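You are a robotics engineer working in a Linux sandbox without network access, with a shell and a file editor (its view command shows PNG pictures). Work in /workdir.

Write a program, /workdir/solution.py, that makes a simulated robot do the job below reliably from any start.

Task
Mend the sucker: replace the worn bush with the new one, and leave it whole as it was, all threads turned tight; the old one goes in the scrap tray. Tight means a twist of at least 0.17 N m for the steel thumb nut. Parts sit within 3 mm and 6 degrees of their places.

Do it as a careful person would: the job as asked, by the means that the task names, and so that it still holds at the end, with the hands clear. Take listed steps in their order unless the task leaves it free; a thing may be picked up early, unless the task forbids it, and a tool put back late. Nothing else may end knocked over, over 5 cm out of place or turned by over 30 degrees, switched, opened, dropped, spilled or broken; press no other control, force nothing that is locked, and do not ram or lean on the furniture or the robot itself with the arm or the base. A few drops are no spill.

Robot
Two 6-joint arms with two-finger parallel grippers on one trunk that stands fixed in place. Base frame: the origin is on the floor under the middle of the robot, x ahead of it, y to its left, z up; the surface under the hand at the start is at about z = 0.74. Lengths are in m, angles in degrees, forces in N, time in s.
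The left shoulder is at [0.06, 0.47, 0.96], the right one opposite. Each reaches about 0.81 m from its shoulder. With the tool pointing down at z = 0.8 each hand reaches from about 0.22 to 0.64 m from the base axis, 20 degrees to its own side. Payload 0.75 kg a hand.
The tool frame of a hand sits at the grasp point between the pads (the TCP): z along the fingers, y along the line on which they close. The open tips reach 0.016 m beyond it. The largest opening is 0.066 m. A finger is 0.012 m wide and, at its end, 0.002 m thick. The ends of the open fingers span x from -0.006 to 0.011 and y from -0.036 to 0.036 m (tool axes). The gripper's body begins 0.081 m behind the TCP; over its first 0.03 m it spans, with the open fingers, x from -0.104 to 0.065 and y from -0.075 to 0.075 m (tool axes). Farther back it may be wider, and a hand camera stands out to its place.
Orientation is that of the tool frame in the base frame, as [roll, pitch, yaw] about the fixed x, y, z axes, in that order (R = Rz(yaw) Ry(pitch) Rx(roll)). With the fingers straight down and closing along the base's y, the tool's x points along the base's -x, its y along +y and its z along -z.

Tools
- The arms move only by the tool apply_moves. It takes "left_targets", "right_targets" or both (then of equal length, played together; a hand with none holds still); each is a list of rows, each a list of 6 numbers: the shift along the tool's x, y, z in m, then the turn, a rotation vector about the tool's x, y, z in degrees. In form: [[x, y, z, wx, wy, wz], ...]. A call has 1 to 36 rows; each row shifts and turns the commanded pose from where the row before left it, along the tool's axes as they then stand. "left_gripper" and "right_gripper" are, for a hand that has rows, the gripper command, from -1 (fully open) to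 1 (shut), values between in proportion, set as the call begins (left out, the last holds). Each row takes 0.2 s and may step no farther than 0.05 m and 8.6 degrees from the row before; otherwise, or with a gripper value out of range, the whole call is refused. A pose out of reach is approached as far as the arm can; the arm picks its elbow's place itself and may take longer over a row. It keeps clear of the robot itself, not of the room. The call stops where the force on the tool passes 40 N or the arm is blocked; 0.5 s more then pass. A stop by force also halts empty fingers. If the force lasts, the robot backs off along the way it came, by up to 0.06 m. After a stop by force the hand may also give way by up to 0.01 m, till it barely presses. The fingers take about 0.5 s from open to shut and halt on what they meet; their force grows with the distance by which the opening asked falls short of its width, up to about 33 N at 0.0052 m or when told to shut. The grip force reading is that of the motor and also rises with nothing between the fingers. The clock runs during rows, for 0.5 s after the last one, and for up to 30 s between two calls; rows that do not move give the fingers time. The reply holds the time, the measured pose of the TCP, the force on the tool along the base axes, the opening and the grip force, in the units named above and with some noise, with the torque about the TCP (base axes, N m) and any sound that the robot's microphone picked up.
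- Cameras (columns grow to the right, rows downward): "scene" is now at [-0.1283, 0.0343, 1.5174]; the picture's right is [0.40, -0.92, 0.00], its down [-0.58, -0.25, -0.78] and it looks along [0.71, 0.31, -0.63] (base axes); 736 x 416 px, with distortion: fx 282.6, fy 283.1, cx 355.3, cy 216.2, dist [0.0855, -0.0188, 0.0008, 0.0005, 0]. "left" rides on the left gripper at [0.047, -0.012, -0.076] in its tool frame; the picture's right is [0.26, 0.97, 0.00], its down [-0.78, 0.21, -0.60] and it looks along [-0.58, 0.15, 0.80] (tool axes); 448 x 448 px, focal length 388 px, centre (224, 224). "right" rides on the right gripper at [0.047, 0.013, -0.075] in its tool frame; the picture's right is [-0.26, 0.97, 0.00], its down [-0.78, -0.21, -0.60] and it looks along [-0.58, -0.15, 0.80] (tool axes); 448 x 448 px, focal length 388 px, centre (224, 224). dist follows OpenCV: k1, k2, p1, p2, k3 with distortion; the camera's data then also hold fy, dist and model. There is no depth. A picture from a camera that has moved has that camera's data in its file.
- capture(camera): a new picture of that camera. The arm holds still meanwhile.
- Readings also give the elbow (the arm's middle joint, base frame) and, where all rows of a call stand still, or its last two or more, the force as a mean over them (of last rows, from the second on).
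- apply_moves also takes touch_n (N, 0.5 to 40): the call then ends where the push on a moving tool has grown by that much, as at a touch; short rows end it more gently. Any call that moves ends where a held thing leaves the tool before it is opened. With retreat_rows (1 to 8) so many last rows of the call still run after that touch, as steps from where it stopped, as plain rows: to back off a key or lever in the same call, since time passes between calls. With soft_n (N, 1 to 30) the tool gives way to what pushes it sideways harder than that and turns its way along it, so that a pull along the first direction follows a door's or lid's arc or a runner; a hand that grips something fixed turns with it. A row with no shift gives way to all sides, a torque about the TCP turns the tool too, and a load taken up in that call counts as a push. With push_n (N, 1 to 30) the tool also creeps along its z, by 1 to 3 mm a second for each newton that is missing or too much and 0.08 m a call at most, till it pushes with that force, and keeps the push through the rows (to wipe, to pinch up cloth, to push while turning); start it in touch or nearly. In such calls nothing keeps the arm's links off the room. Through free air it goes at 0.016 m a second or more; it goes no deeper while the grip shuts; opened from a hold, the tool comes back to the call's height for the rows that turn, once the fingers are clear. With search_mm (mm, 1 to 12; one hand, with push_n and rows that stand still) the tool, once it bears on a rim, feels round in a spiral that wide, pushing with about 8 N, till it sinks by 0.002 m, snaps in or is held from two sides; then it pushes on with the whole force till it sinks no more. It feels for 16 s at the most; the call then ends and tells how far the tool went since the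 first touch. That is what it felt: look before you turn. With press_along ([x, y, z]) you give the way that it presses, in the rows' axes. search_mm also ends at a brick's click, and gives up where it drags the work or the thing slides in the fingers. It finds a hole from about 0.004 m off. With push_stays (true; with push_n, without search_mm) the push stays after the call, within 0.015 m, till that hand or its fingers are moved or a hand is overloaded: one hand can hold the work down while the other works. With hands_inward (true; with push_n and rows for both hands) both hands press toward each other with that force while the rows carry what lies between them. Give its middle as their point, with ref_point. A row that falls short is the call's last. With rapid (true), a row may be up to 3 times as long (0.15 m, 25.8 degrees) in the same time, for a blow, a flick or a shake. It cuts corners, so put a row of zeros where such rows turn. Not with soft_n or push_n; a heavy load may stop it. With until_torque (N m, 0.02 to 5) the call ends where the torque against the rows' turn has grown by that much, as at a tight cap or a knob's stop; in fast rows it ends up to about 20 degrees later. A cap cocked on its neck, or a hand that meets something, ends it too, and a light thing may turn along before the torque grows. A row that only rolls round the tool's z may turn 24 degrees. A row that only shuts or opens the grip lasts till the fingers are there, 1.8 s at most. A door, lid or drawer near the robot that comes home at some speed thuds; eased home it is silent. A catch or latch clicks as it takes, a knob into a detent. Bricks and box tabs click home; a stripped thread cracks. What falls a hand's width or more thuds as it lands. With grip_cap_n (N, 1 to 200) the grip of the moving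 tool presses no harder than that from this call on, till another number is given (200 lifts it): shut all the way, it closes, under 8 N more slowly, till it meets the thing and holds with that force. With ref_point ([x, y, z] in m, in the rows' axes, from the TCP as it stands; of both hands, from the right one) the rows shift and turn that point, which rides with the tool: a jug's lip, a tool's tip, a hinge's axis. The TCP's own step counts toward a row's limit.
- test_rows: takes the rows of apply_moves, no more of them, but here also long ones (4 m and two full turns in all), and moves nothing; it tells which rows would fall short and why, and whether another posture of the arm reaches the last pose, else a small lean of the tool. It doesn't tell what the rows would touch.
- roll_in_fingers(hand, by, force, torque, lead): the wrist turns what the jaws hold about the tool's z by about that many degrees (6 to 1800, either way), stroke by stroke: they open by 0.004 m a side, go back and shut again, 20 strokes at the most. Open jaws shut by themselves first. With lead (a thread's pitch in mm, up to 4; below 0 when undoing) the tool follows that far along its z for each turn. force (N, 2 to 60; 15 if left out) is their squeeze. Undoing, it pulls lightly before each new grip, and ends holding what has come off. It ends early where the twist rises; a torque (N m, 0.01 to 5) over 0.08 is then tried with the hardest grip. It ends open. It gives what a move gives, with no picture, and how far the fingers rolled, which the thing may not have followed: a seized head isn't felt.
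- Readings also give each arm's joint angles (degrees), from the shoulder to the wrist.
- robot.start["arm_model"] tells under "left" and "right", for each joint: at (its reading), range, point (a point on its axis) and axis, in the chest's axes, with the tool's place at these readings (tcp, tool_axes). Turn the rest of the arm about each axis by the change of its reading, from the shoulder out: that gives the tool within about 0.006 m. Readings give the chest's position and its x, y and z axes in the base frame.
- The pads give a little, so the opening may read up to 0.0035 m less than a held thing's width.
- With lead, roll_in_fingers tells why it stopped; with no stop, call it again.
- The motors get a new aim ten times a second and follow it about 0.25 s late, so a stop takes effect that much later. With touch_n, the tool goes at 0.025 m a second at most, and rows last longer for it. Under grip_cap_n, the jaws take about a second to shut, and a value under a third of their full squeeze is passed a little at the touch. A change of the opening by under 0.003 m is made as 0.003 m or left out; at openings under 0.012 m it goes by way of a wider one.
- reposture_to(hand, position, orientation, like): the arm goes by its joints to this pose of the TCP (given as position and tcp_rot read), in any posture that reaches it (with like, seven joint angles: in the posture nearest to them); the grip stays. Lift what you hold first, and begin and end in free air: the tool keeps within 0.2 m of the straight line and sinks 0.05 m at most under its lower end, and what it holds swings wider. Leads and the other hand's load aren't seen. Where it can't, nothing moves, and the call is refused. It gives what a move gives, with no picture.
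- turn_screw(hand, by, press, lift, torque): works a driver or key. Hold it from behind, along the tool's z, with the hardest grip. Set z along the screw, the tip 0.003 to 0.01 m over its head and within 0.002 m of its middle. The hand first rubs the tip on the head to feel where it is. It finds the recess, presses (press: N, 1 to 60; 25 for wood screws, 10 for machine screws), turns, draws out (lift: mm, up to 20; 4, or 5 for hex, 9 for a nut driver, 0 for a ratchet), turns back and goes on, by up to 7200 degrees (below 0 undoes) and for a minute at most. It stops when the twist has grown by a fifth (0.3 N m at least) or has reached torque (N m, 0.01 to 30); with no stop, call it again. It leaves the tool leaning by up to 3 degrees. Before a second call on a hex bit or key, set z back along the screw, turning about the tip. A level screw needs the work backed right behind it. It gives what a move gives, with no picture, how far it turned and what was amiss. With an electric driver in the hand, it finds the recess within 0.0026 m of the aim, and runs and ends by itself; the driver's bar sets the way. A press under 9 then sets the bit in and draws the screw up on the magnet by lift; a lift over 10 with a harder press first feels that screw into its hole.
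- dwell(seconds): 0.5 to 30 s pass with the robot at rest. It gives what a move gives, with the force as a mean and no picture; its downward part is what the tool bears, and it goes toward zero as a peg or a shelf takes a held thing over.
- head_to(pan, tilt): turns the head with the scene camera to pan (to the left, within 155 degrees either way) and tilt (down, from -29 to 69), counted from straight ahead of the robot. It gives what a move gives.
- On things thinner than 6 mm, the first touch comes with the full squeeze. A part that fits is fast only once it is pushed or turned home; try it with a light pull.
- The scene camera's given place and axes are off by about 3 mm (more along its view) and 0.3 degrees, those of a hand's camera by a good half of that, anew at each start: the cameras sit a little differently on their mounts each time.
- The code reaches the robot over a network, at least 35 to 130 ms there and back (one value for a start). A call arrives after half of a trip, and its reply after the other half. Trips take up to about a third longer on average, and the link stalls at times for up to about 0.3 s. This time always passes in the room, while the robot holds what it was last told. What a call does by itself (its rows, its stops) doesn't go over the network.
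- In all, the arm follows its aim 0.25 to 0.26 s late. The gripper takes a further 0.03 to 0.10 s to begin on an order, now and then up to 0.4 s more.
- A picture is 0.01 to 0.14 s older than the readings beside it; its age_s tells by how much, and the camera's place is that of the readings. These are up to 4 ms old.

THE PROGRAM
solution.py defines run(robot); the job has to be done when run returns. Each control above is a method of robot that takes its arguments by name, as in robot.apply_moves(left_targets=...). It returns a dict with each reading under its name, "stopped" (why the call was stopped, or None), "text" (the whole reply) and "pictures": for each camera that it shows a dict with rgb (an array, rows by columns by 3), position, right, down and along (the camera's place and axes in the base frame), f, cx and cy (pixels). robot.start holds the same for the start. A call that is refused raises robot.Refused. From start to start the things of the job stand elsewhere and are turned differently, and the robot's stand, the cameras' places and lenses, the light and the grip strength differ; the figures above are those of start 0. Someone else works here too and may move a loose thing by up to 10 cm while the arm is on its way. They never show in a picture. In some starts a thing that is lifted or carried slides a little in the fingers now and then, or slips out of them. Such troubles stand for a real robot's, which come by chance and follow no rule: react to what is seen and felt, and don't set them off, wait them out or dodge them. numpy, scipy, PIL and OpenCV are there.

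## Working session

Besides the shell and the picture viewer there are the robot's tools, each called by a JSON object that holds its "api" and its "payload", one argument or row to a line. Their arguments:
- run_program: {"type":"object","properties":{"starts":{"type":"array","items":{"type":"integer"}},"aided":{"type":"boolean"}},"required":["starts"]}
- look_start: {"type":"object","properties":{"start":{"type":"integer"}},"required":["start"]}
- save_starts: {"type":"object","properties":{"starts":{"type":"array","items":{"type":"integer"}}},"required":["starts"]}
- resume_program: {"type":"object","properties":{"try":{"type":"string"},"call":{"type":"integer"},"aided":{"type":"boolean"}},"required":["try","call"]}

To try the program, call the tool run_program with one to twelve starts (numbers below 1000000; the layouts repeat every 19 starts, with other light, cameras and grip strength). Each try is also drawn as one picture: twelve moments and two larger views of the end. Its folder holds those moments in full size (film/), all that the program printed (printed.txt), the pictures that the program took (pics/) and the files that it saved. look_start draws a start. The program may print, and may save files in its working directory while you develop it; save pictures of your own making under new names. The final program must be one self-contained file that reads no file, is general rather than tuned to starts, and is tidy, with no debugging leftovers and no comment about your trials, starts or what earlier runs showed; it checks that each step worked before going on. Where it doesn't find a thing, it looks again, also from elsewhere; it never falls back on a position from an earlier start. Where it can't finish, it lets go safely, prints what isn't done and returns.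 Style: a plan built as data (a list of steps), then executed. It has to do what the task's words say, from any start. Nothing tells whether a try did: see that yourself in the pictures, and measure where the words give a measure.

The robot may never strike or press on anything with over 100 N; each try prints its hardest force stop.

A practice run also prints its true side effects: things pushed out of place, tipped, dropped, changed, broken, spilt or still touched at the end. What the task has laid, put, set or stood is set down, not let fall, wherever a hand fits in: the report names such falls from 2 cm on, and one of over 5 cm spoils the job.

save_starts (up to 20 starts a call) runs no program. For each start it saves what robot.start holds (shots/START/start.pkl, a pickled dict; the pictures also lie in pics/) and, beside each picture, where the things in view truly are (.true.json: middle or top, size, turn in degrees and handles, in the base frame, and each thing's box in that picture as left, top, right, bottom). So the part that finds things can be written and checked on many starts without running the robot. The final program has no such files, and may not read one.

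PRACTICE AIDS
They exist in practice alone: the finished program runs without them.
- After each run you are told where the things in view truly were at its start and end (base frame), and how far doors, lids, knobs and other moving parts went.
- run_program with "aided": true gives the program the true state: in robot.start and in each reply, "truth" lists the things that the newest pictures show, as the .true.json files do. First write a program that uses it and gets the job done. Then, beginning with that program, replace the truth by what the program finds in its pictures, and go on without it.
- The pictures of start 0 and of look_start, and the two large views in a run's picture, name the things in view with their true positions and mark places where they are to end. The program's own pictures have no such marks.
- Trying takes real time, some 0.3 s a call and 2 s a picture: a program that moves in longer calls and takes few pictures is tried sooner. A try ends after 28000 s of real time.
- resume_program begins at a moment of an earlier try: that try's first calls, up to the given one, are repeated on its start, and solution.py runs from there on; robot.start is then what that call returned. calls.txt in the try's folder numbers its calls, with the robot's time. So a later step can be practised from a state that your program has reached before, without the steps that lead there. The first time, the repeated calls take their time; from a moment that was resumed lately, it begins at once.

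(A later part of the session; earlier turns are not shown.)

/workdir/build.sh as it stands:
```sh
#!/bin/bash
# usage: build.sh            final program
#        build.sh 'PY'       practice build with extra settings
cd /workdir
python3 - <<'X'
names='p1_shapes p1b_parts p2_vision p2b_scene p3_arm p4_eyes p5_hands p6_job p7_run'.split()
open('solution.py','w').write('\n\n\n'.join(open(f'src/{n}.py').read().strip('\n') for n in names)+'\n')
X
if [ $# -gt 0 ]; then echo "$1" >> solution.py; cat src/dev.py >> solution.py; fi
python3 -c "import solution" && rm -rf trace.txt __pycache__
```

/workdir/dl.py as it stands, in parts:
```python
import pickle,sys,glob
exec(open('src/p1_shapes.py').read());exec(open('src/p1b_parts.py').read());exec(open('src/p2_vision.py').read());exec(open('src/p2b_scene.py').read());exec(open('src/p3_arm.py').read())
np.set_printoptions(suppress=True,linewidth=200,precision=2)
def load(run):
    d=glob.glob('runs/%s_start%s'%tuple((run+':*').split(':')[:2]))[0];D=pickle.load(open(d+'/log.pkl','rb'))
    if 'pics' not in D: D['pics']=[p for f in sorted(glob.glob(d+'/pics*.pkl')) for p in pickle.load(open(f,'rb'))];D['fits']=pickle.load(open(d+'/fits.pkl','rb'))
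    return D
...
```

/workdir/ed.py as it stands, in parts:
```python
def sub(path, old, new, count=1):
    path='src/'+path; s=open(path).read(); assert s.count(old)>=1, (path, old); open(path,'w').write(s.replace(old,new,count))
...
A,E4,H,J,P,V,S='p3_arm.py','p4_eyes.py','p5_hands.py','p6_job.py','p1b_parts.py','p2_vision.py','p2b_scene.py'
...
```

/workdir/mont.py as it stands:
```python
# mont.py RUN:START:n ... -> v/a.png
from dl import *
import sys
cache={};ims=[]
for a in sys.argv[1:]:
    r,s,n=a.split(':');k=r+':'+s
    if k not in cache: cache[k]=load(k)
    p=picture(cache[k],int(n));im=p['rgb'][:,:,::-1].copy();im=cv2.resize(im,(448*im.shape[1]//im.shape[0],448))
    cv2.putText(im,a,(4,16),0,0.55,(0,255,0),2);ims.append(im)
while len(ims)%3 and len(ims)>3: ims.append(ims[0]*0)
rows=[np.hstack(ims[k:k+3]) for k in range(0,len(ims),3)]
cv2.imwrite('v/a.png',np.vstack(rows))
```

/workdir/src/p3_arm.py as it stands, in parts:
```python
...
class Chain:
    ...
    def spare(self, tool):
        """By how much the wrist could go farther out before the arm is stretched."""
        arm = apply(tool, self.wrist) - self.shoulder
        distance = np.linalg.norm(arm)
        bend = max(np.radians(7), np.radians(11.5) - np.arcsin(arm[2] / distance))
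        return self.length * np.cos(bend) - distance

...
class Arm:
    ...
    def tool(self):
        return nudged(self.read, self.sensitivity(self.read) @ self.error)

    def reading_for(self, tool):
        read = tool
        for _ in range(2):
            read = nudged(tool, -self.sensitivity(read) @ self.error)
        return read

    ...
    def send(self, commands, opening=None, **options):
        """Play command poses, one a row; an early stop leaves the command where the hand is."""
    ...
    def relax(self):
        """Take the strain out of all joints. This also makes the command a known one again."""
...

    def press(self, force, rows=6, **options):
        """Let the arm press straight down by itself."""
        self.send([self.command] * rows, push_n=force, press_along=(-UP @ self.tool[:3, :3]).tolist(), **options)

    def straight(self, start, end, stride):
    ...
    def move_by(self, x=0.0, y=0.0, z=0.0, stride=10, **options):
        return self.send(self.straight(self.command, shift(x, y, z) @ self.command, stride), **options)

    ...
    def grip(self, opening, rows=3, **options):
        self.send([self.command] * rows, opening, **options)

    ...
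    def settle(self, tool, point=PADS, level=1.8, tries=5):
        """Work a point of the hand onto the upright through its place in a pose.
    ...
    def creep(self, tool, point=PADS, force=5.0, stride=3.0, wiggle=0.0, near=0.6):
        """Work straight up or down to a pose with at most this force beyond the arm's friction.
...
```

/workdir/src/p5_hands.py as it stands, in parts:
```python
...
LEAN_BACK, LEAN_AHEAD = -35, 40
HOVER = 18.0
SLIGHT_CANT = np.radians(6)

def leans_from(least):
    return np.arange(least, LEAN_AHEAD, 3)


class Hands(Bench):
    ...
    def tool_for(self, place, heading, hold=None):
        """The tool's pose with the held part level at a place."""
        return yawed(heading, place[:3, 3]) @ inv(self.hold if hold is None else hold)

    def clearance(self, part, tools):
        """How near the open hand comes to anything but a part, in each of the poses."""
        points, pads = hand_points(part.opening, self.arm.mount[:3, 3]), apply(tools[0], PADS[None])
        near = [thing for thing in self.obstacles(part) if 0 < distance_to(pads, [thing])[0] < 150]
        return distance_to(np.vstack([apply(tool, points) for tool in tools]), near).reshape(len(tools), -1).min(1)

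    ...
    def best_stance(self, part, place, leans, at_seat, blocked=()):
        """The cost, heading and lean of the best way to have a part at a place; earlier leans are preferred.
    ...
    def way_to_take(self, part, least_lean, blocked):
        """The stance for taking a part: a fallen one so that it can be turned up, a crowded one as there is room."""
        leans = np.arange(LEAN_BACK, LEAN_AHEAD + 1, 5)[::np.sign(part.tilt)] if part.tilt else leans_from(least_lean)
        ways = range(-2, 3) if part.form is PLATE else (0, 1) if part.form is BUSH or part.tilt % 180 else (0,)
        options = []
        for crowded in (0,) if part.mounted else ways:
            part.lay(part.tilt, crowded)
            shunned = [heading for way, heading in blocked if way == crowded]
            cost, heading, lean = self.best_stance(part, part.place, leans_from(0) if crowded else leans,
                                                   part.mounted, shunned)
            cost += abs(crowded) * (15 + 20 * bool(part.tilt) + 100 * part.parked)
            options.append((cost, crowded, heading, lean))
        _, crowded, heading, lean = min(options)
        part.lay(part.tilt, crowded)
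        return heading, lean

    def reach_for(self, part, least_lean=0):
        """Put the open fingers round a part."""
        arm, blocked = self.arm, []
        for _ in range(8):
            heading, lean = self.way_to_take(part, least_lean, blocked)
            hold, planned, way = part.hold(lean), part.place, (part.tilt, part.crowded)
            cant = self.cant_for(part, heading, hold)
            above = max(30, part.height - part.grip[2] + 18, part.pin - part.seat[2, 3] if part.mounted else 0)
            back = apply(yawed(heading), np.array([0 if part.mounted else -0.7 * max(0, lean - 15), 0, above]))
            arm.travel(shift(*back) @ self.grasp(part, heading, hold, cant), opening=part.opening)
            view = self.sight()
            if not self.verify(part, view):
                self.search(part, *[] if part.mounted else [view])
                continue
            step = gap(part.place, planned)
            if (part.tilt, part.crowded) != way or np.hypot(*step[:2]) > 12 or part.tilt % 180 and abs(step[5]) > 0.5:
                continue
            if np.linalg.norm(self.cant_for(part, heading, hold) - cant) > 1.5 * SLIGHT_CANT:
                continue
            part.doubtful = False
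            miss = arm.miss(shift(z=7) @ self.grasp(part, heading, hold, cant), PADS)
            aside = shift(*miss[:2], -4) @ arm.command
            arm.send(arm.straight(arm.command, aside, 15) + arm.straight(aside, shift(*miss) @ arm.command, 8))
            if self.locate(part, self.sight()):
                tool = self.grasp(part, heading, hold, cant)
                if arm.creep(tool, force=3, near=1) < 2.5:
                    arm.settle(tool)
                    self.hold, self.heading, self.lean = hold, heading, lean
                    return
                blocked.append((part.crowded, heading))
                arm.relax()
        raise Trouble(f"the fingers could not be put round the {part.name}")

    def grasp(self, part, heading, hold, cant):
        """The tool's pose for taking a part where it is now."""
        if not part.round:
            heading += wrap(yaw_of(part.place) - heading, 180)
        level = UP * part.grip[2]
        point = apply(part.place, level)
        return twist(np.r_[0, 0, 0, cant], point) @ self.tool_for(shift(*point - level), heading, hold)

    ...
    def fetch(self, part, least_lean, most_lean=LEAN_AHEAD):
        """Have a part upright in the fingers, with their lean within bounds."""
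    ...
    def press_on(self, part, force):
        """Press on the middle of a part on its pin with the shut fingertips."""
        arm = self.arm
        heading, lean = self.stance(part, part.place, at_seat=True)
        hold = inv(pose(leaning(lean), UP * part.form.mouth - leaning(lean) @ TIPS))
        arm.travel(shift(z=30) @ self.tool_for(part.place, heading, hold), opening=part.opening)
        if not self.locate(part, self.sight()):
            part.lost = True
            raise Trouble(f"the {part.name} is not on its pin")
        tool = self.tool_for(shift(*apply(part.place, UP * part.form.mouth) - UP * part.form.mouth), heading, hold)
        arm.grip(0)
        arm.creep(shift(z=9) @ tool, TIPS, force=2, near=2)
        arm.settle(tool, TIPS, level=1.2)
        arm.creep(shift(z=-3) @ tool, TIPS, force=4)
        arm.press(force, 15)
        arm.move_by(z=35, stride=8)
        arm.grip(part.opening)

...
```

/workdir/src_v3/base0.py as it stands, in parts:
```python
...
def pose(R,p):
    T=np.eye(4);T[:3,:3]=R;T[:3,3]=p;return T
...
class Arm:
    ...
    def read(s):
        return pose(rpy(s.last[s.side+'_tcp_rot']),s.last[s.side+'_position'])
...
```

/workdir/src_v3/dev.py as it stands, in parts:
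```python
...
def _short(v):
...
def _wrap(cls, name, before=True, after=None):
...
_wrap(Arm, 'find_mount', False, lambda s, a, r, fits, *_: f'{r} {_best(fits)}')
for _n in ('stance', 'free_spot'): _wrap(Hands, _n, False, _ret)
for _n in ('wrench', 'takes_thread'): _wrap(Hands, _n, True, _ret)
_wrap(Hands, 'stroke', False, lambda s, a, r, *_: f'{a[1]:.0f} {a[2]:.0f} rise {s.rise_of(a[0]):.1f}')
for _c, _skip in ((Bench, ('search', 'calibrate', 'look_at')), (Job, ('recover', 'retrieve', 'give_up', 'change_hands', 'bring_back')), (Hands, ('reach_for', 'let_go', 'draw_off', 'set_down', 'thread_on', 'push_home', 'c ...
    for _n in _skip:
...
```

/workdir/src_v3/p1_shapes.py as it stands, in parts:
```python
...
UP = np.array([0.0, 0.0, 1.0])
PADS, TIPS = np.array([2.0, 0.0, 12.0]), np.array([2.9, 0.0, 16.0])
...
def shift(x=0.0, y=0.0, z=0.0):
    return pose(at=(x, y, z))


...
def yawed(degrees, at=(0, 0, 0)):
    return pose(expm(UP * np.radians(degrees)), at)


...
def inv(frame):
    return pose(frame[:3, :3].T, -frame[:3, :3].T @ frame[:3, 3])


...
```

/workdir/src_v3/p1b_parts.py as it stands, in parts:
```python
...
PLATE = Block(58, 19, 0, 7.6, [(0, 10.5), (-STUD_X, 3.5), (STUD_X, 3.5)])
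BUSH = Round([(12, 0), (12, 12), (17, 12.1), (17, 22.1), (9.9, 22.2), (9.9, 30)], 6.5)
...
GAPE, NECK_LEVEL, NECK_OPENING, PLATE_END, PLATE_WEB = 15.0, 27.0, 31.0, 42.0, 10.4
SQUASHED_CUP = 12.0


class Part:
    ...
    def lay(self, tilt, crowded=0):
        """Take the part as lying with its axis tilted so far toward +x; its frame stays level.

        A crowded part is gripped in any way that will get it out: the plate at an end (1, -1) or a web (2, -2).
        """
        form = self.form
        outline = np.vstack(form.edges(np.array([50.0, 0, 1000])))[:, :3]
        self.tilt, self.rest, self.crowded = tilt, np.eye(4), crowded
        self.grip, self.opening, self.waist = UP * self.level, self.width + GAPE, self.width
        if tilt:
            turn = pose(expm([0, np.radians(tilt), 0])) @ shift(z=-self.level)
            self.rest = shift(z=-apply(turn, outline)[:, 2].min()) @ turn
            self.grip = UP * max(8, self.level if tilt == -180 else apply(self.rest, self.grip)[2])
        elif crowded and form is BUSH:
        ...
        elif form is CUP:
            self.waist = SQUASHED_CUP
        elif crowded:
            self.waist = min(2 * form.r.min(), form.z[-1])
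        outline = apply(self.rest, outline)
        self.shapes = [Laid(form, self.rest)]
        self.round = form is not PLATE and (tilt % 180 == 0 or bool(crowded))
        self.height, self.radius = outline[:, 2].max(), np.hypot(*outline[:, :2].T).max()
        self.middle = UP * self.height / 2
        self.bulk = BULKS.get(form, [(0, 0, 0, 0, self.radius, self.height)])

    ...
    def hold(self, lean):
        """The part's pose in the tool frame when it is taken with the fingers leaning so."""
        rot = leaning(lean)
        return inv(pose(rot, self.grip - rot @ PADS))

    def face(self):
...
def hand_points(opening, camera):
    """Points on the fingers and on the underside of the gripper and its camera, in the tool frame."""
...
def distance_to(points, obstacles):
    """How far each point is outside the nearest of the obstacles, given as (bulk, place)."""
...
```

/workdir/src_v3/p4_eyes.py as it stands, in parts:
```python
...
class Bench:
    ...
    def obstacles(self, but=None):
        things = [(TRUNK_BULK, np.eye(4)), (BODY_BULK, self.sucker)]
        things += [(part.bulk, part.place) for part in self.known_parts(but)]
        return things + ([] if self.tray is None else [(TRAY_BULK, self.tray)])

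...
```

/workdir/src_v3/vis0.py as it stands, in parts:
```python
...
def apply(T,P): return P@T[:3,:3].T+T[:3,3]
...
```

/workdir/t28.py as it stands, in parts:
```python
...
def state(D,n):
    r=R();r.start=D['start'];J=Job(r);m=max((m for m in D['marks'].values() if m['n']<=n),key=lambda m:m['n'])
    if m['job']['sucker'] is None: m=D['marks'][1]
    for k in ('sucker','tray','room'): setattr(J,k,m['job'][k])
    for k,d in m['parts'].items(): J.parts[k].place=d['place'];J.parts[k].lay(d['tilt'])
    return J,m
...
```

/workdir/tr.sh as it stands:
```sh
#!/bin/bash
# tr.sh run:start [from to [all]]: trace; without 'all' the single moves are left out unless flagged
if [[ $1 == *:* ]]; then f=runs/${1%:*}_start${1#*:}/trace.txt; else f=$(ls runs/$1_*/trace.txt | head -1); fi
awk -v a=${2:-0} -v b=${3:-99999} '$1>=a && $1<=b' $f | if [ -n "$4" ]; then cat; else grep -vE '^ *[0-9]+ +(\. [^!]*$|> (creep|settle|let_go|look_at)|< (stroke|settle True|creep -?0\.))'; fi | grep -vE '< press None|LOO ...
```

```bash
cd /workdir && ./tr.sh 083:264 765 883 | head -120; grep -n "1048\.[0-9]" runs/083_start264/calls.txt | head
```

```text
765 < sight 0.53/228 corr [0.6 0.3 0.5] [0.1 0.1 0]
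765 < locate second nut True 0.47/110 foot [45 0.4 68.9] mid [45 0.5] tilt 0.7 
765 == 14 @call 765 clock 1048.8
765 ##### screw_on first nut
765 > carry_to_pin first nut
765 < stance (-89.97,0)
765 > reach_for first nut 0
767 < scan first nut False REST 90 0.72/21 foot [40.1 67.8 0.1] mid [40 67.9] tilt 0.9 
767 < locate first nut False REST 90 0.04/129 foot [40.1 67.8 0.1] mid [40 67.9] tilt 0.9 
767 > search first nut 
767 < scan first nut False REST 90 0.76/20 foot [40.1 67.8 0.1] mid [40 67.9] tilt 0.9 
769 < sight 0.71/907 corr [1.1 -0.3 0.1] [0 0.2 -0.1]
769 < scan first nut False REST 90 0.51/136 foot [40.1 67.8 0.1] mid [40 67.9] tilt 0.9 
772 < sight 0.73/747 corr [0.1 -0.5 0.6] [-0.1 0.2 0]
772 < scan first nut False REST 90 0.74/68 foot [40.1 67.8 0.1] mid [40 67.9] tilt 0.9 
774 < sight 0.65/973 corr [1 0 -0.3] [0.1 0.1 -0]
774 < scan first nut True REST 90 0.81/75 foot [-82.9 -1.9 -0.3] mid [-83 -1.9] tilt 0.5 
776 < sight 0.53/473 corr [-0.4 1.4 0.1] [-0.1 0.2 0.3]
776 < scan first nut False REST 90 0.56/133 foot [-82.9 -1.9 -0.3] mid [-83 -1.9] tilt 0.5 
776 < locate first nut False REST 90 0.32/152 foot [-82.9 -1.9 -0.3] mid [-83 -1.9] tilt 0.5 
776 > search first nut 
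776 < scan first nut True REST -90 0.88/43 foot [-76.2 -18.6 0.1] mid [-76.2 -18.6] tilt 0.1 
779 < sight 0.53/300 corr [0.1 -0.2 -0.1] [-0.2 0 0.1]
779 < scan first nut False REST -90 0.36/109 foot [-76.2 -18.6 0.1] mid [-76.2 -18.6] tilt 0.1 
779 < locate first nut False REST -90 0.33/117 foot [-76.2 -18.6 0.1] mid [-76.2 -18.6] tilt 0.1 
779 > search first nut 
779 < scan first nut False REST -90 0.95/69 foot [-76.2 -18.6 0.1] mid [-76.2 -18.6] tilt 0.1 
781 < sight 0.71/877 corr [0.8 -0.1 0.1] [0.1 0.1 -0.2]
781 < scan first nut False REST -90 0.43/135 foot [-76.2 -18.6 0.1] mid [-76.2 -18.6] tilt 0.1 
783 < sight 0.72/737 corr [0.3 -0.7 0.3] [0 0.2 0]
783 < scan first nut False REST -90 0.67/67 foot [-76.2 -18.6 0.1] mid [-76.2 -18.6] tilt 0.1 
786 < sight 0.66/954 corr [1 -0.2 -0.1] [0.1 0.1 0]
786 < scan first nut True 0.82/74 foot [-13.7 48.5 0.1] mid [-13.7 48.5] tilt 0.2 
788 < scan first nut True REST -180 0.62/44 foot [-13.6 48.8 1.3] mid [-13.6 48.7] tilt 0.4 
791 < scan first nut False REST -180 0.27/63 foot [-13.6 48.8 1.3] mid [-13.6 48.7] tilt 0.4 
791 < locate first nut False REST -180 0.06/91 foot [-13.6 48.8 1.3] mid [-13.6 48.7] tilt 0.4 
791 > search first nut 
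791 < scan first nut False REST -180 0.51/41 foot [-13.6 48.8 1.3] mid [-13.6 48.7] tilt 0.4 
793 < sight 0.65/727 corr [0.4 -0.2 0.4] [0.1 0.3 0]
793 < scan first nut False REST -180 0.66/74 foot [-13.6 48.8 1.3] mid [-13.6 48.7] tilt 0.4 
795 < sight 0.63/864 corr [-0.3 -0.3 0.3] [-0.2 -0.1 -0.1]
795 < scan first nut True 0.65/124 foot [-13.5 49.2 -0] mid [-13.6 49.2] tilt 0.3 
797 < scan first nut False 0.74/43 foot [-13.5 49.2 -0] mid [-13.6 49.2] tilt 0.3 
797 < locate first nut True 0.73/43 foot [-13.5 49.1 -0.4] mid [-13.5 49.1] tilt 0.1 
799 < locate first nut False 0.00/0 foot [-13.5 49.1 -0.4] mid [-13.5 49.1] tilt 0.1 
802 < locate first nut True 0.58/65 foot [-13.7 49.2 -0.6] mid [-13.7 49.2] tilt 0.1 
804 < locate first nut False 0.60/20 foot [-13.7 49.2 -0.6] mid [-13.7 49.2] tilt 0.1 
806 < reach_for RAISED Trouble the left hand was stopped on its way
806 < carry_to_pin RAISED Trouble the left hand was stopped on its way
806 STEP RAISED the left hand was stopped on its way
806 > recover
809 ##### screw_on first nut
809 > carry_to_pin first nut
809 < stance (-89.97,0)
809 > reach_for first nut 0
811 < locate first nut True 0.56/64 foot [-13.5 48.5 -0] mid [-13.5 48.5] tilt 0.2 
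813 < locate first nut False 0.00/0 foot [-13.5 48.5 -0] mid [-13.5 48.5] tilt 0.2 
815 < reach_for RAISED Trouble the left hand was stopped on its way
815 < carry_to_pin RAISED Trouble the left hand was stopped on its way
815 STEP RAISED the left hand was stopped on its way
815 > recover
818 ##### screw_on first nut
818 > carry_to_pin first nut
818 < stance (-89.97,0)
818 > reach_for first nut 0
820 < locate first nut True 0.50/68 foot [-13.9 48.4 0.4] mid [-13.9 48.4] tilt 0.1 
822 < locate first nut False 0.00/0 foot [-13.9 48.4 0.4] mid [-13.9 48.4] tilt 0.1 
824 < locate first nut True 0.43/41 foot [-13.8 49.1 0.1] mid [-13.8 49.2] tilt 0.1 
826 < locate first nut False 0.00/0 foot [-13.8 49.1 0.1] mid [-13.8 49.2] tilt 0.1 
829 < locate first nut True 0.56/65 foot [-14 48.9 -0.5] mid [-14 48.9] tilt 0.1 
831 < locate first nut False 0.00/0 foot [-14 48.9 -0.5] mid [-14 48.9] tilt 0.1 
833 < reach_for RAISED Trouble the left hand was stopped on its way
833 < carry_to_pin RAISED Trouble the left hand was stopped on its way
833 STEP RAISED the left hand was stopped on its way
833 > recover
836 ##### screw_on first nut
836 > carry_to_pin first nut
836 < stance (-89.97,0)
836 > reach_for first nut 0
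838 < locate first nut True 0.55/65 foot [-13.8 49 -0.5] mid [-13.8 49] tilt 0.1 
840 < locate first nut False 0.00/0 foot [-13.8 49 -0.5] mid [-13.8 49] tilt 0.1 
842 < locate first nut True 0.76/44 foot [-13.7 48.5 0.5] mid [-13.7 48.5] tilt 0.1 
844 < locate first nut False 0.00/0 foot [-13.7 48.5 0.5] mid [-13.7 48.5] tilt 0.1 
847 < locate first nut True 0.74/42 foot [-13.6 48.3 0.5] mid [-13.6 48.3] tilt 0.3 
849 < locate first nut False 0.00/0 foot [-13.6 48.3 0.5] mid [-13.6 48.3] tilt 0.3 
851 < locate first nut False 0.27/30 foot [-13.6 48.3 0.5] mid [-13.6 48.3] tilt 0.3 
851 > search first nut 
851 < scan first nut False 0.90/20 foot [-13.6 48.3 0.5] mid [-13.6 48.3] tilt 0.3 
853 < sight 0.68/725 corr [-0.5 -0.2 -0.4] [0.1 -0.1 0.1]
853 < scan first nut True REST 90 0.60/78 foot [-55.2 36.9 0] mid [-55.1 36.9] tilt 0.2 
856 < sight 0.56/103 corr [0.1 0.2 -0.4] [-0.1 0 0.1]
856 < scan first nut True REST 90 0.43/82 foot [-17.8 50.7 -0.9] mid [-18 50.7] tilt 1.1 
858 < scan first nut False REST 90 0.73/25 foot [-17.8 50.7 -0.9] mid [-18 50.7] tilt 1.1 
858 < locate first nut False REST 90 0.00/0 foot [-17.8 50.7 -0.9] mid [-18 50.7] tilt 1.1 
858 > search first nut 
858 < scan first nut False REST 90 0.73/25 foot [-17.8 50.7 -0.9] mid [-18 50.7] tilt 1.1 
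860 < sight 0.67/733 corr [-0.2 -0.2 0.2] [0 -0.2 0.1]
860 < scan first nut True REST 90 0.90/38 foot [33.2 47.6 -0.3] mid [33.2 47.6] tilt 0.0 
863 < scan first nut False REST 90 0.59/20 foot [33.2 47.6 -0.3] mid [33.2 47.6] tilt 0.0 
863 < locate first nut False REST 90 0.17/33 foot [33.2 47.6 -0.3] mid [33.2 47.6] tilt 0.0 
863 > search first nut 
863 < scan first nut False REST 90 0.37/62 foot [33.2 47.6 -0.3] mid [33.2 47.6] tilt 0.0 
865 < sight 0.67/726 corr [-0.3 -0.2 -0.1] [0.1 -0.1 0.1]
865 < scan first nut False REST 90 0.63/76 foot [33.2 47.6 -0.3] mid [33.2 47.6] tilt 0.0 
867 < sight 0.67/843 corr [-0.3 0.1 0.4] [-0.2 -0.1 0.1]
867 < scan first nut True 0.79/82 foot [-13.4 49 0.1] mid [-13.5 49] tilt 0.2 
870 < scan first nut True REST -180 0.74/46 foot [-13.5 47.9 2.2] mid [-13.5 47.9] tilt 0.5 
870 < reach_for RAISED Trouble the fingers could not be put round the first nut
870 < carry_to_pin RAISED Trouble the fingers could not be put round the first nut
870 STEP RAISED the fingers could not be put round the first nut
870 > recover
873 ##### screw_on first nut
873 > carry_to_pin first nut
873 < stance (-89.97,0)
873 > reach_for first nut 0
875 < scan first nut False REST -180 0.56/56 foot [-13.5 47.9 2.2] mid [-13.5 47.9] tilt 0.5 
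875 < locate first nut True REST -180 0.36/52 foot [-13.7 47.9 2.5] mid [-13.7 47.9] tilt 0.0 
877 < locate first nut False REST -180 0.00/0 foot [-13.7 47.9 2.5] mid [-13.7 47.9] tilt 0.0 
879 < reach_for RAISED Trouble the left hand was stopped on its way
879 < carry_to_pin RAISED Trouble the left hand was stopped on its way
764:764 1048.8 s apply_moves
765:765 1048.9 s capture
```

```bash
cd /workdir && python3 mont.py 083:264:786 083:264:795 083:264:797 083:264:799 083:264:802 083:264:804 ; ./tr.sh 083:264 795 816 all | head -60; cat t50.py
```

```text
795 < sight 0.63/864 corr [-0.3 -0.3 0.3] [-0.2 -0.1 -0.1]
795 < scan first nut True 0.65/124 foot [-13.5 49.2 -0] mid [-13.6 49.2] tilt 0.3 
796 pads [-13.4 46.7 33.4] hd -6 lag [0.2 -1.1 0.1 -0.1 -0.1 0.2] eff -8.3 w 39.1 g 0 F [3 -1 4] Tz 0.01 tw 0.01 
797 < scan first nut False 0.74/43 foot [-13.5 49.2 -0] mid [-13.6 49.2] tilt 0.3 
797 < locate first nut True 0.73/43 foot [-13.5 49.1 -0.4] mid [-13.5 49.1] tilt 0.1 
798 pads [-11.3 48.3 22] hd -7 lag [0.4 -1.6 -0.4 -0.1 0.9 -0.4] eff -12.2 w 39.1 g 0 F [-18 10 13] Tz -0.18 tw -0.13 
799 < locate first nut False 0.00/0 foot [-13.5 49.1 -0.4] mid [-13.5 49.1] tilt 0.1 
801 pads [-14.3 48.4 35.7] hd -6 lag [0 -1.2 -0.1 0 0 -0.1] eff -9.4 w 39.1 g 0 F [1 -2 5] Tz -0.03 tw -0.02 
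802 < locate first nut True 0.58/65 foot [-13.7 49.2 -0.6] mid [-13.7 49.2] tilt 0.1 
803 pads [-12.5 49.1 21.4] hd -7 lag [0 -2 0 0.2 0.4 -0.7] eff -15.4 w 39.1 g 0 F [-16 9 14] Tz -0.18 tw -0.12 
804 < locate first nut False 0.60/20 foot [-13.7 49.2 -0.6] mid [-13.7 49.2] tilt 0.1 
806 pads [-13.4 41.9 28.1] hd -4 lag [0 0.1 0 -0.1 0.3 0.1] eff 0.4 w 39.1 g 0 F [-4 1 -2] Tz 0.01 tw 0.01 
806 < reach_for RAISED Trouble the left hand was stopped on its way
806 < carry_to_pin RAISED Trouble the left hand was stopped on its way
806 STEP RAISED the left hand was stopped on its way
806 > recover
808 pads [-13.3 41.3 27.7] hd -4 lag [0 0 0.1 0 0 0] eff 0.0 w 54.1 g 0 F [-5 3 -2] Tz -0.02 tw -0.02 
809 pads [-14.9 42.3 157.2] hd -3 lag [-0.1 0.7 -1.2 0.1 0.7 -0.1] eff 5.7 w 54.1 g 0 F [-11 7 -4] Tz 0.0 tw -0.00 
809 ##### screw_on first nut
809 > carry_to_pin first nut
809 < stance (-89.97,0)
809 > reach_for first nut 0
810 pads [-13.6 48.2 35.5] hd -6 lag [0 -0.9 -0.6 0.1 0.4 0] eff -7.2 w 39.1 g 0 F [3 -3 4] Tz 0.0 tw 0.00 
811 < locate first nut True 0.56/64 foot [-13.5 48.5 -0] mid [-13.5 48.5] tilt 0.2 
812 pads [-14.2 49 17.8] hd -6 lag [-0.1 -1.5 -0.1 0.3 0.2 -0.1] eff -11.9 w 39.1 g 0 F [-7 4 7] Tz -0.06 tw -0.01 
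813 < locate first nut False 0.00/0 foot [-13.5 48.5 -0] mid [-13.5 48.5] tilt 0.2 
815 pads [-15.9 39.7 23.1] hd -2 lag [-0.2 -0.1 0.5 0.2 -0.2 0.2] eff -0.5 w 42.1 g 0 F [-11 7 -2] Tz 0.01 tw 0.04 
815 < reach_for RAISED Trouble the left hand was stopped on its way
815 < carry_to_pin RAISED Trouble the left hand was stopped on its way
815 STEP RAISED the left hand was stopped on its way
815 > recover
from t28 import *
np.set_printoptions(precision=0,suppress=True,linewidth=250)
D=load('083:264');J,m=state(D,800)
for k,v in m['arms']['left'].items(): setattr(J.arm,k,v)
p=J.parts['first nut'];arm=J.arm;p.lay(0);p.place=J.sucker@shift(-13.6,49,0)
rad=bearing_of(p.place[:3,3],arm.chain.shoulder);H=rad+np.arange(-150,151,7.5);print(H[::1].astype(int))
for op in (38.6,30):
  p.opening=op
  for L in (-12,0,6,12,18,24,30,39):
    T=[J.tool_for(p.place,h,p.hold(L)) for h in H]
    print(L,J.clearance(p,T).round().astype(int))
    if op>35 and L in (0,12,24): print('   spare',np.array([arm.chain.spare(arm.reading_for(t)) for t in T]).astype(int))
  print(J.best_stance(p,p.place,leans_from(0),False))
```

View /workdir/v/a.png

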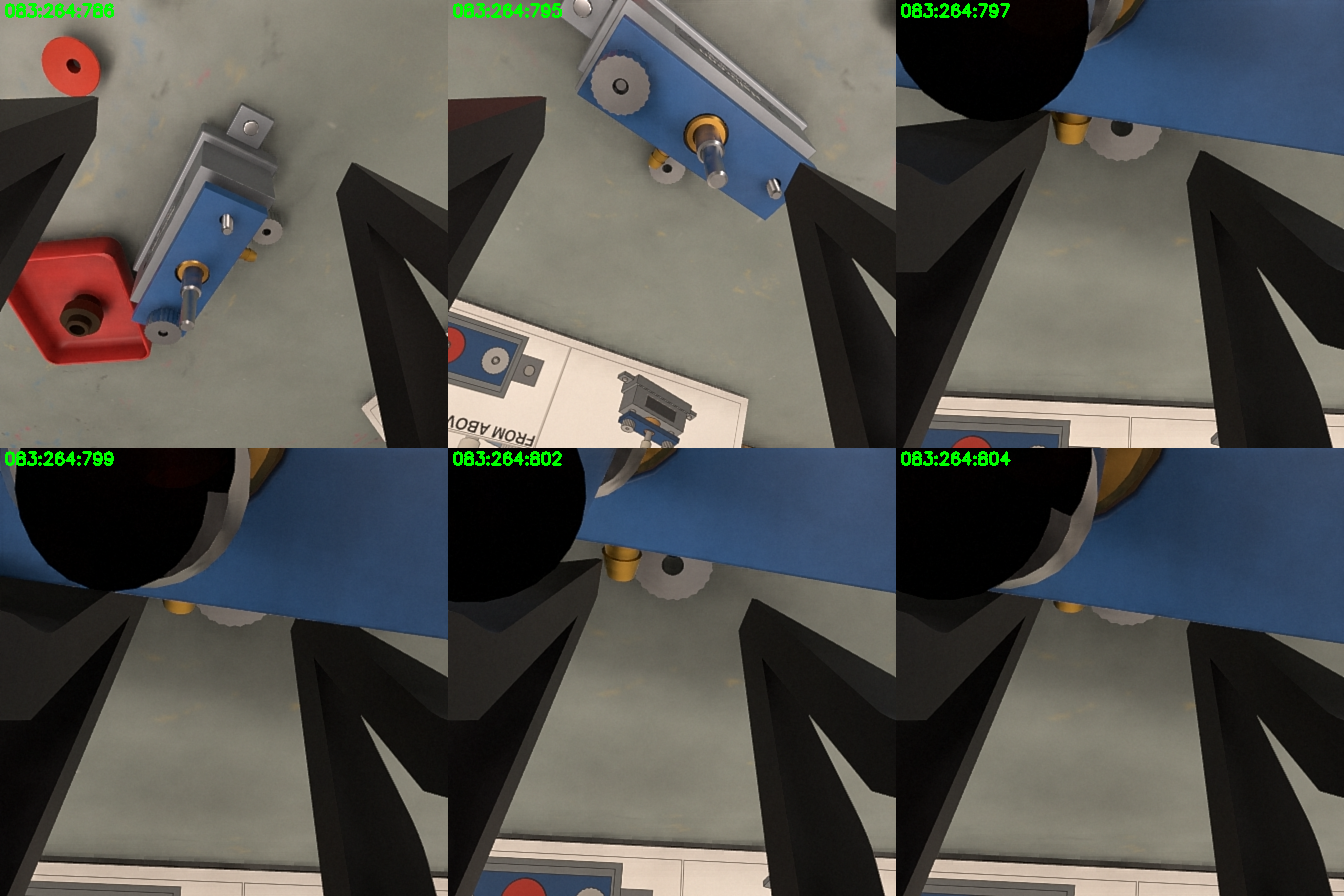

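```bash
cd /workdir && grep -n "PADS =\|TIPS =\|PADS, TIPS\|def finger_corners" -A8 src/p1_shapes.py | head -50; cat t28.py
```

```text
15:PADS, TIPS = np.array([2.0, 0.0, 12.0]), np.array([2.9, 0.0, 16.0])
16-
17-
18-class Trouble(Exception):
19-    """A step could not be done."""
20-
21-
22-class Slip(Trouble):
23-    """The part has left the fingers."""
--
208:def finger_corners(width, side, back=-55.0):
209-    """Corners of one finger in the tool frame: four at its tip, four farther back."""
210-    tip = np.array([[7.6, 0, 16], [7.6, 3.6, 16], [-1.8, 0, 16], [-1.8, 3.6, 16]])
211-    root = np.array([[15.1, 3.5, -20], [15.1, 18.5, -20], [-14.7, 3.5, -20], [-14.7, 18.5, -20]])
212-    corners = np.vstack([tip, tip + (root - tip) * (16 - back) / 36])
213-    return (corners + [0, width / 2, 0]) * [1, side, 1]
214-
215-
216-def finger_outline(width):
# offline scans on logged pictures: t28.py RUN:START name from to
import sys,pickle,glob,time,re
from dl import load,picture
exec(''.join(open(f'src/{n}.py').read() for n in 'p1_shapes p1b_parts p2_vision p2b_scene p3_arm p4_eyes p5_hands p6_job'.split()))
class R: pass
def state(D,n):
    r=R();r.start=D['start'];J=Job(r);m=max((m for m in D['marks'].values() if m['n']<=n),key=lambda m:m['n'])
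    if m['job']['sucker'] is None: m=D['marks'][1]
    for k in ('sucker','tray','room'): setattr(J,k,m['job'][k])
    for k,d in m['parts'].items(): J.parts[k].place=d['place'];J.parts[k].lay(d['tilt'])
    return J,m
def view_of(D,n):
    f=[f for f in D['fits'] if f['n']==n][-1]
    v=View(picture(D,n));v.hidden=np.unpackbits(f['hidden']).reshape(448,448);v.camera=f['camera'];return v
def test(run,names,every=1):
    D=load(run);r,s=run.split(':');seen=set();res=[]
    truth={n:x.get('truth') for n,_,_,x in D['log']}
    for l in open(f'runs/{r}_start{s}/trace.txt'):
        m=re.match(r' *(\d+) +< scan (.*?) (True|False)',l)
        if not m or m[1] in seen or not re.search(names,m[2]): continue
        seen.add(m[1]);n=int(m[1]);J,mk=state(D,n);p=J.parts[m[2]];v=view_of(D,n)
        T=[t for t in truth[n] or [] if 'centre' in t and p.name.split()[-1] in t['name'] and ('bush' not in p.name or p.name==t['name']) and t['centre'][2]>.7]
        W=J.sucker@inv(D['true_sucker'])
        T=[(apply(W,1000*np.array(t['centre'])),t['tilt']) for t in T]
        T=[t for t in T if v.unblocked(apply(inv(v.camera),t[0][None]),J.solids(v,p))[0]]
        if not T and len(seen)%every: continue
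        p.place=J.sucker;t=time.time();ok=J.scan(p,v);t=time.time()-t
        if ok:
            c=apply(p.place,p.middle);good=[x for x in T if level_distance(x[0],c)<10]
            res.append(f"{n}:{p.name[:3]}:"+(('ok' if abs(abs(p.tilt)-good[0][1])<15 or p.form is RING and abs(abs(p.tilt)%180-good[0][1]%180)<15 else f'TILT{p.tilt}/{good[0][1]}') if good else f'FALSE{np.round(apply(inv(J.sucker),c)[:2]).astype(int).tolist()}'))
        else: res.append(f"{n}:MISS" if T else '-')
    print(run,f'{t:.1f}s' if res else '',*res,flush=True)
if __name__=='__main__':
    for run in sys.argv[3:]: test(run,sys.argv[1],int(sys.argv[2]))
```

```bash
cd /workdir && python3 - <<'E'
from ed import *
sub(P,'''SQUASHED_CUP = 12.0
''','''SQUASHED_CUP = 12.0
DRAGGED = 3
''')
sub(P,'''        A crowded part is gripped in any way that will get it out: the plate at an end (1, -1) or a web (2, -2).
''','''        A crowded part is gripped in any way that will get it out: the plate at an end (1, -1) or a web (2, -2).
        Where there is no room for a grip, it is DRAGGED out under the shut fingertips.
''')
sub(P,'''        self.middle = UP * self.height / 2
''','''        self.middle, self.hover = UP * self.height / 2, max(30, self.height - self.grip[2] + 18)
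        if crowded == DRAGGED:
            self.grip, self.hover = UP * self.height, 45
''')
sub(P,'''        return inv(pose(rot, self.grip - rot @ PADS))
''','''        return inv(pose(rot, self.grip - rot @ (TIPS if self.crowded == DRAGGED else PADS)))
''')
sub(H,'''        points, pads = hand_points(part.opening, self.arm.mount[:3, 3]), apply(tools[0], PADS[None])
''','''        points = hand_points(part.opening * (part.crowded != DRAGGED), self.arm.mount[:3, 3])
        pads = apply(tools[0], PADS[None])
''')
sub(H,'''"""How near the open hand comes''','''"""How near the hand comes''')
sub(H,'''        ways = range(-2, 3) if part.form is PLATE else (0, 1) if part.form is BUSH or part.tilt % 180 else (0,)
        options = []
        for crowded in (0,) if part.mounted else ways:
''','''        ways = (0, 1, DRAGGED) if part.form is BUSH or part.tilt % 180 else (0, DRAGGED)
        options = []
        for crowded in (0,) if part.mounted else range(-2, 3) if part.form is PLATE else ways:
''')
sub(H,'''            above = max(30, part.height - part.grip[2] + 18, part.pin - part.seat[2, 3] if part.mounted else 0)
''','''            above = max(part.hover, part.pin - part.seat[2, 3] if part.mounted else 0)
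''')
sub(H,'''            part.doubtful = False
            miss =''','''            if part.crowded == DRAGGED:
                self.drag_clear(part, self.grasp(part, heading, hold, cant))
                continue
            part.doubtful = False
            miss =''')
sub(H,'''                blocked.append((part.crowded, heading))
                arm.relax()
''','''            blocked.append((part.crowded, heading))
            arm.relax()
            arm.move_by(z=25, stride=4)
''')
sub(H,'''    def grasp(self, part, heading, hold, cant):
''','''    def drag_clear(self, part, tool):
        """Set the shut fingertips on a part, and drag it the way that has the most room for it and the hand."""
        arm = self.arm

        def room_along(way):
            path = np.outer([0.25, 0.5, 0.75, 1], way)
            tools = [shift(*step) @ tool for step in path]
            return np.min([self.clearance(part, tools), [arm.chain.spare(arm.reading_for(each)) for each in tools],
                           distance_to(part.place[:3, 3] + path, self.obstacles(part)) - part.radius], axis=0).sum()

        way = max((DRAG_LENGTH * yawed(turn)[:3, 0] for turn in range(0, 360, 10)), key=room_along)
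        arm.touch(tool)
        arm.press(3, 14, way)
        arm.move_by(z=30, stride=5)
        part.place, part.doubtful = shift(*way) @ part.place, True

    def grasp(self, part, heading, hold, cant):
''')
sub(H,'''        tool = self.tool_for(shift(*apply(part.place, UP * part.form.mouth) - UP * part.form.mouth), heading, hold)
        arm.grip(0)
        arm.creep(shift(z=9) @ tool, TIPS, force=2, near=2)
        arm.settle(tool, TIPS, level=1.2)
        arm.creep(shift(z=-3) @ tool, TIPS, force=4)
''','''        arm.touch(self.tool_for(shift(*apply(part.place, UP * part.form.mouth) - UP * part.form.mouth), heading, hold))
''')
sub(H,"HOVER = 18.0\n","HOVER, DRAG_LENGTH = 18.0, 35.0\n")
sub(A,'''    def press(self, force, rows=6, **options):
        """Let the arm press straight down by itself."""
        self.send([self.command] * rows, push_n=force, press_along=(-UP @ self.tool[:3, :3]).tolist(), **options)
''','''    def press(self, force, rows=6, way=np.zeros(3), **options):
        """Let the arm press straight down by itself, while it stands or goes a level way."""
        self.send([shift(*way * (k + 1) / rows) @ self.command for k in range(rows)],
                  push_n=force, press_along=(-UP @ self.tool[:3, :3]).tolist(), **options)
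''')
s=open('src/p3_arm.py').read().rstrip('\n')+'''

    def touch(self, tool):
        """Shut the fingers and work their tips down to a pose, till they bear on what is there."""
        self.grip(0)
        self.creep(shift(z=9) @ tool, TIPS, force=2, near=2)
        self.settle(tool, TIPS, level=1.2)
        self.creep(shift(z=-3) @ tool, TIPS, force=4)
'''
open('src/p3_arm.py','w').write(s)
sub('dev.py',"'press_on', 'park')","'press_on', 'park', 'drag_clear')")
sub('dev.py',"for _n in ('stance', 'free_spot'): _wrap(Hands, _n, False, _ret)","for _n in ('stance', 'free_spot'): _wrap(Hands, _n, False, _ret)\n_wrap(Hands, 'way_to_take', False, lambda s, a, r, *_: f'{_short(r)} crowded {a[0].crowded}')")
E
cat > t51.py <<'E'
from t28 import *
np.set_printoptions(precision=0,suppress=True,linewidth=250)
D=load('083:264');J,m=state(D,800)
for k,v in m['arms']['left'].items(): setattr(J.arm,k,v)
p=J.parts['first nut'];arm=J.arm
for xy in ((-13.6,49),(0,45),(0,55),(-30,42),(-48,50),(-48,40),(30,42),(45,45),(0,-42),(-78,25),(-20,70)):
  p.place=J.sucker@shift(*xy,0)
  out=[]
  for c in (0,3):
    p.lay(0,c);t=time.time();cost,h,l=J.best_stance(p,p.place,leans_from(0),False);T=J.tool_for(p.place,h,p.hold(l))
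    out.append(f'{c}: cost {cost:.0f} hd {h:.0f} lean {l} clear {J.clearance(p,[T])[0]:.1f} spare {arm.chain.spare(arm.reading_for(T)):.0f} {time.time()-t:.1f}s')
  print(xy,*out,sep=' | ')
E
python3 t51.py
```

```text
(-13.6, 49) | 0: cost 98 hd 2 lean 6 clear -1.3 spare 12 0.6s | 3: cost 52 hd -96 lean 24 clear 6.0 spare 20 0.6s
(0, 45) | 0: cost 106 hd 0 lean 9 clear -2.3 spare 18 0.6s | 3: cost 118 hd -30 lean 6 clear -3.5 spare 13 0.6s
(0, 55) | 0: cost 95 hd 8 lean 12 clear -0.6 spare 15 0.6s | 3: cost 84 hd -89 lean 18 clear 1.6 spare 12 0.5s
(-30, 42) | 0: cost 115 hd 10 lean 3 clear -3.5 spare 16 0.6s | 3: cost 52 hd -5 lean 0 clear 4.1 spare 8 0.6s
(-48, 50) | 0: cost 39 hd 12 lean 3 clear 4.0 spare 17 0.6s | 3: cost 11 hd 5 lean 3 clear 10.6 spare 19 0.6s
(-48, 40) | 0: cost 49 hd 4 lean 0 clear 2.6 spare 17 0.6s | 3: cost 40 hd 4 lean 0 clear 3.5 spare 18 0.6s
(30, 42) | 0: cost 151 hd -2 lean 12 clear -6.2 spare 14 0.6s | 3: cost 120 hd -92 lean 21 clear -1.5 spare 12 0.6s
(45, 45) | 0: cost 115 hd -11 lean 15 clear -2.4 spare 16 0.6s | 3: cost 122 hd -86 lean 24 clear -1.9 spare 15 0.6s
(0, -42) | 0: cost 34 hd 3 lean 18 clear 8.4 spare 113 0.7s | 3: cost 106 hd -109 lean 0 clear -3.1 spare 68 0.7s
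(-78, 25) | 0: cost 47 hd 36 lean 0 clear 2.8 spare 44 0.6s | 3: cost 30 hd -99 lean 12 clear 8.4 spare 56 0.6s
(-20, 70) | 0: cost 47 hd -12 lean 12 clear 3.8 spare 19 0.5s | 3: cost 23 hd -34 lean 9 clear 10.8 spare 11 0.6s
```

```bash
cd /workdir && cat > cases2.txt <<'E'
def put(job, name, x, y):
    p = job.parts[name]; p.lay(0); p.place = job.sucker @ shift(x, y, 0); p.parked = False
CASES={1048.9:(('083_start264',14,0),[(lambda job: put(job,'first nut',-13.6,49),), (lambda job: job.fetch(job.parts['first nut'], 0),)])}
E
./build.sh "$(cat cases.txt; echo; cat cases2.txt; echo TRIES=2)"
```

```text
(no output)
```

{"api": "resume_program", "payload": {
  "try": "083_start264",
  "call": 765,
  "aided": true
}}

```text
start 264: the program ran to its end; ended at 1104 s after 37 calls; force stops 2, the hardest at 40 N; side effects: lifter nut0 is still touched; picture: runs/084_start264/film.png
truly, at the start (base frame, m): sucker piston middle [0.54, 0.17, 0.802], turned -90.0 degrees; new bush middle [0.621, 0.075, 0.755], turned 72.0 degrees; blue cover plate middle [0.54, 0.17, 0.804], turned -90.0 degrees; white spacer ring middle [0.54, 0.17, 0.832], turned -90.0 degrees; steel thumb nut middle [0.54, 0.215, 0.814], turned -90.0 degrees; steel thumb nut middle [0.54, 0.125, 0.814], turned -90.0 degrees; red sucker cup middle [0.54, 0.17, 0.847], turned -90.0 degrees; worn bush middle [0.54, 0.17, 0.793], turned -90.0 degrees; scrap tray top [0.487, 0.043, 0.744], turned -56.0 degrees; scrap tray middle [0.487, 0.043, 0.752], turned -56.0 degrees
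truly, at the end (base frame, m): sucker piston middle [0.539, 0.171, 0.803], turned -90.0 degrees; new bush middle [0.54, 0.171, 0.793], turned 104.0 degrees; blue cover plate middle [0.539, 0.17, 0.804], turned -90.0 degrees; white spacer ring middle [0.457, 0.297, 0.746], turned -82.0 degrees; steel thumb nut middle [0.604, 0.206, 0.767], turned 33.0 degrees; steel thumb nut middle [0.54, 0.125, 0.814], turned -94.0 degrees; red sucker cup middle [0.432, 0.235, 0.748], turned -90.0 degrees; worn bush middle [0.492, 0.039, 0.759], turned -93.0 degrees; scrap tray top [0.487, 0.043, 0.744], turned -56.0 degrees; scrap tray middle [0.487, 0.043, 0.752], turned -56.0 degrees; leaflet middle [0.889, 0.232, 0.873], turned -84.0 degrees
The sucker is mended, and the worn bush is in the scrap tray.

calls 802 pictures 4 real 42 clock 1103.7
```

```bash
cd /workdir && ./tr.sh 084:264 765 883 all | head -80; grep -n "stopped" runs/084_start264/calls.txt | tail -3
```

```text
767 == 0 @call 767 clock 1049.8
767 ##### <lambda>
767 == 1 @call 767 clock 1049.8
767 ##### <lambda>
767 > reach_for first nut 0
767 < way_to_take (-95.90,24) crowded 3
768 pads [-21.6 47.6 57.6] hd -96 lag [0.1 -0.9 -0.3 -0.4 0.4 0.1] eff -7.3 w 38.4 g 0 F [-4 2 5] Tz -0.14 tw -0.01 
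769 < sight 0.58/257 corr [0.5 0.3 -2] [0 0.6 0.1]
769 < scan first nut True 0.69/112 foot [-12.2 48.1 -1.6] mid [-12.3 48.1] tilt 0.8 | true [-15 46] foot 0 tilt 0 yaw 31
769 > drag_clear first nut @[-16.2 48.6 26.3]
770 pads [-21.9 47.8 52.7] hd -95 lag [0.1 -0.8 -0.1 -0.2 0 0.1] eff -6.0 w 0.0 g 24 F [6 -2 2] Tz -0.12 tw 0.02 
770 > creep @[-16.2 48.6 35.3] [2.9 0 16] force=2 near=2
771 pads [-20.5 48.9 51.8] hd -96 lag [-0.3 -1 -0.1 -0.3 0.5 -0.1] eff -7.4 w 0.0 g 24 F [-6 3 4] Tz -0.19 tw -0.00 
772 pads [-18.9 48.6 46.9] hd -96 lag [-0.2 -0.9 -0.5 -0.2 0.6 0] eff -7.0 w 0.0 g 24 F [0 1 4] Tz -0.05 tw 0.06 
773 pads [-16.8 48.4 43] hd -96 lag [-0.3 -1.1 -0.1 -0.2 0.2 -0.1] eff -8.3 w 0.0 g 24 F [1 0 5] Tz -0.15 tw 0.01 
774 pads [-14.8 46.2 38.6] hd -96 lag [-0.2 -1.2 0.4 -0.5 0.1 0] eff -9.4 w 0.0 g 24 F [-11 4 3] Tz -0.2 tw -0.03 
775 pads [-12.8 46 35.8] hd -96 lag [-0.1 -1.2 0.5 -0.2 0.2 -0.2] eff -9.7 w 0.0 g 24 F [-7 3 4] Tz -0.14 tw 0.01 
776 pads [-12.8 48.3 33] hd -96 lag [-0.1 -1.5 0.9 -0.1 -0.5 -0.1] eff -11.3 w 0.0 g 24 F [-1 1 3] Tz -0.11 tw 0.05 
777 pads [-13.3 47.8 27.8] hd -96 lag [-0.1 -1.2 0.7 -0.2 -0.4 0.1] eff -9.4 w 0.0 g 24 F [-20 7 3] Tz 0.13 tw 0.07 
778 pads [-13.1 47.6 24.7] hd -96 lag [0 -1 0.2 -0.4 0.2 0.2] eff -7.5 w 0.0 g 24 F [-20 7 5] Tz 0.01 tw 0.02 
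778 < creep 1.10
778 > settle @[-16.2 48.6 26.3] [2.9 0 16] level=1.20
778 > creep @[-16.2 48.6 23.3] [2.9 0 16] force=4
779 pads [-12.5 48.6 23.1] hd -96 lag [0 -0.9 -0.2 -0.5 0.5 0.3] eff -6.9 w 0.0 g 24 F [-12 5 4] Tz -0.16 tw 0.01 
780 pads [-12.8 48.5 20.6] hd -96 lag [0.1 -1 -0.4 0.2 0.3 -0] eff -7.9 w 0.0 g 24 F [4 -3 3] Tz -0.08 tw 0.04 
781 pads [-14.8 48.5 17.6] hd -96 lag [0.1 -1.1 -0.5 -0.2 0.4 -0] eff -8.2 w 0.0 g 23 F [-5 3 4] Tz 0.02 tw 0.00 
782 pads [-14.5 49.3 17.5] hd -96 lag [0 -1.2 -0.8 -0.2 0.8 0.2] eff -9.6 w 0.0 g 23 F [-6 3 8] Tz -0.15 tw -0.01 
783 pads [-14.5 49.7 17.2] hd -96 lag [0 -1.9 -0.5 1 0.1 0.1] eff -14.8 w 0.0 g 23 F [1 -1 13] Tz 0.04 tw 0.04 
784 pads [-14.4 49.6 17.2] hd -96 lag [0.1 -1.9 -0.6 0.3 0.2 0.2] eff -14.4 w 0.0 g 24 F [-13 4 12] Tz 0.11 tw 0.02 
785 pads [-14.5 49.7 17.2] hd -96 lag [0 -1.9 -0.2 0.5 -0.1 -0.1] eff -14.8 w 0.0 g 23 F [12 -3 12] Tz -0.19 tw -0.04 
785 < creep 5.64
785 > press 3 14 [17.5 30.31 0]
786 ! apply_moves HEARD None None None None clock 1078.1
787 pads [-39.6 59.8 17.9] hd -96 lag [0 0 -0.1 -0.1 0.1 -0.1] eff 0.0 w 0.0 g 23 F [9 -3 -1] Tz -0.14 tw 0.03 
788 pads [-39.8 57.7 37.4] hd -96 lag [0 0.6 0.8 0.3 -0.7 -0.6] eff 4.7 w 0.0 g 24 F [18 -6 -8] Tz 0.11 tw 0.07 
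788 < way_to_take (4.75,9) crowded 0
790 pads [-43.8 64.7 33.8] hd 5 lag [-0.2 -1.1 -0.1 0.4 0 -0.2] eff -8.8 w 39.1 g 0 F [1 0 3] Tz 0.01 tw 0.02 
791 < scan first nut True 0.70/115 foot [-37.7 59.8 -0.6] mid [-37.7 59.8] tilt 0.4 | true [-38 56] foot 0 tilt 0 yaw 33
792 pads [-36.8 58.9 13.6] hd 4 lag [-0.1 -1.2 0.1 0.4 -0.1 -0.3] eff -9.2 w 39.1 g 0 F [1 -1 4] Tz 0.04 tw 0.02 
793 < locate first nut True 0.65/82 foot [-37.5 59.7 0] mid [-37.5 59.7] tilt 0.3 | true [-38 56] foot 0 tilt 0 yaw 33
793 > creep @[-37.5 59.8 19.7] force=3 near=1
795 pads [-37.5 58.2 10.2] hd 4 lag [0 -0.8 0 0.1 -0.2 -0.3] eff -6.4 w 39.1 g 0 F [1 -1 3] Tz 0.06 tw 0.01 
796 pads [-38.5 57.4 7] hd 5 lag [0 -0.9 0.2 0.1 0.1 -0.2] eff -6.6 w 39.1 g 0 F [-16 7 4] Tz 0.02 tw 0.00 
796 < creep -0.50
796 > settle @[-37.5 59.8 19.7]
797 pads [-37.7 58.9 7.4] hd 5 lag [0 -0.7 -0.2 0.1 0.6 -0.2] eff -5.3 w 39.1 g 0 F [-20 10 4] Tz -0.03 tw -0.03 
798 pads [-37.7 60.2 7.6] hd 5 lag [0 -0.7 -0.3 0 0.4 -0.2] eff -5.0 w 22.8 g 33 F [-3 1 3] Tz 0.02 tw 0.00 
799 > creep @[-37.9 59.3 39.9] force=8 stride=8 near=6
800 foot [-37.9 60.6 5] hd 5 lag [0 1 0.1 0 0.2 0.1] eff 7.6 w 22.8 g 33 F [12 -5 -8] Tz 0.02 tw 0.02 
801 foot [-35.8 64.6 20.8] hd 5 lag [0 1 0.6 0.1 0.1 0.1] eff 7.5 w 22.8 g 33 F [2 -1 -9] Tz -0.03 tw -0.02 
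801 < creep -0.69
802 < see_held first nut 0.57/71 moved [0.2 0.2 -0.5] [0.3 -0.7 -0] foot [-36 64.8 20.2] tilt 1.7 | true [-37 61] foot 20 tilt 1 yaw 33
802 == end @call 802 clock 1103.7
```

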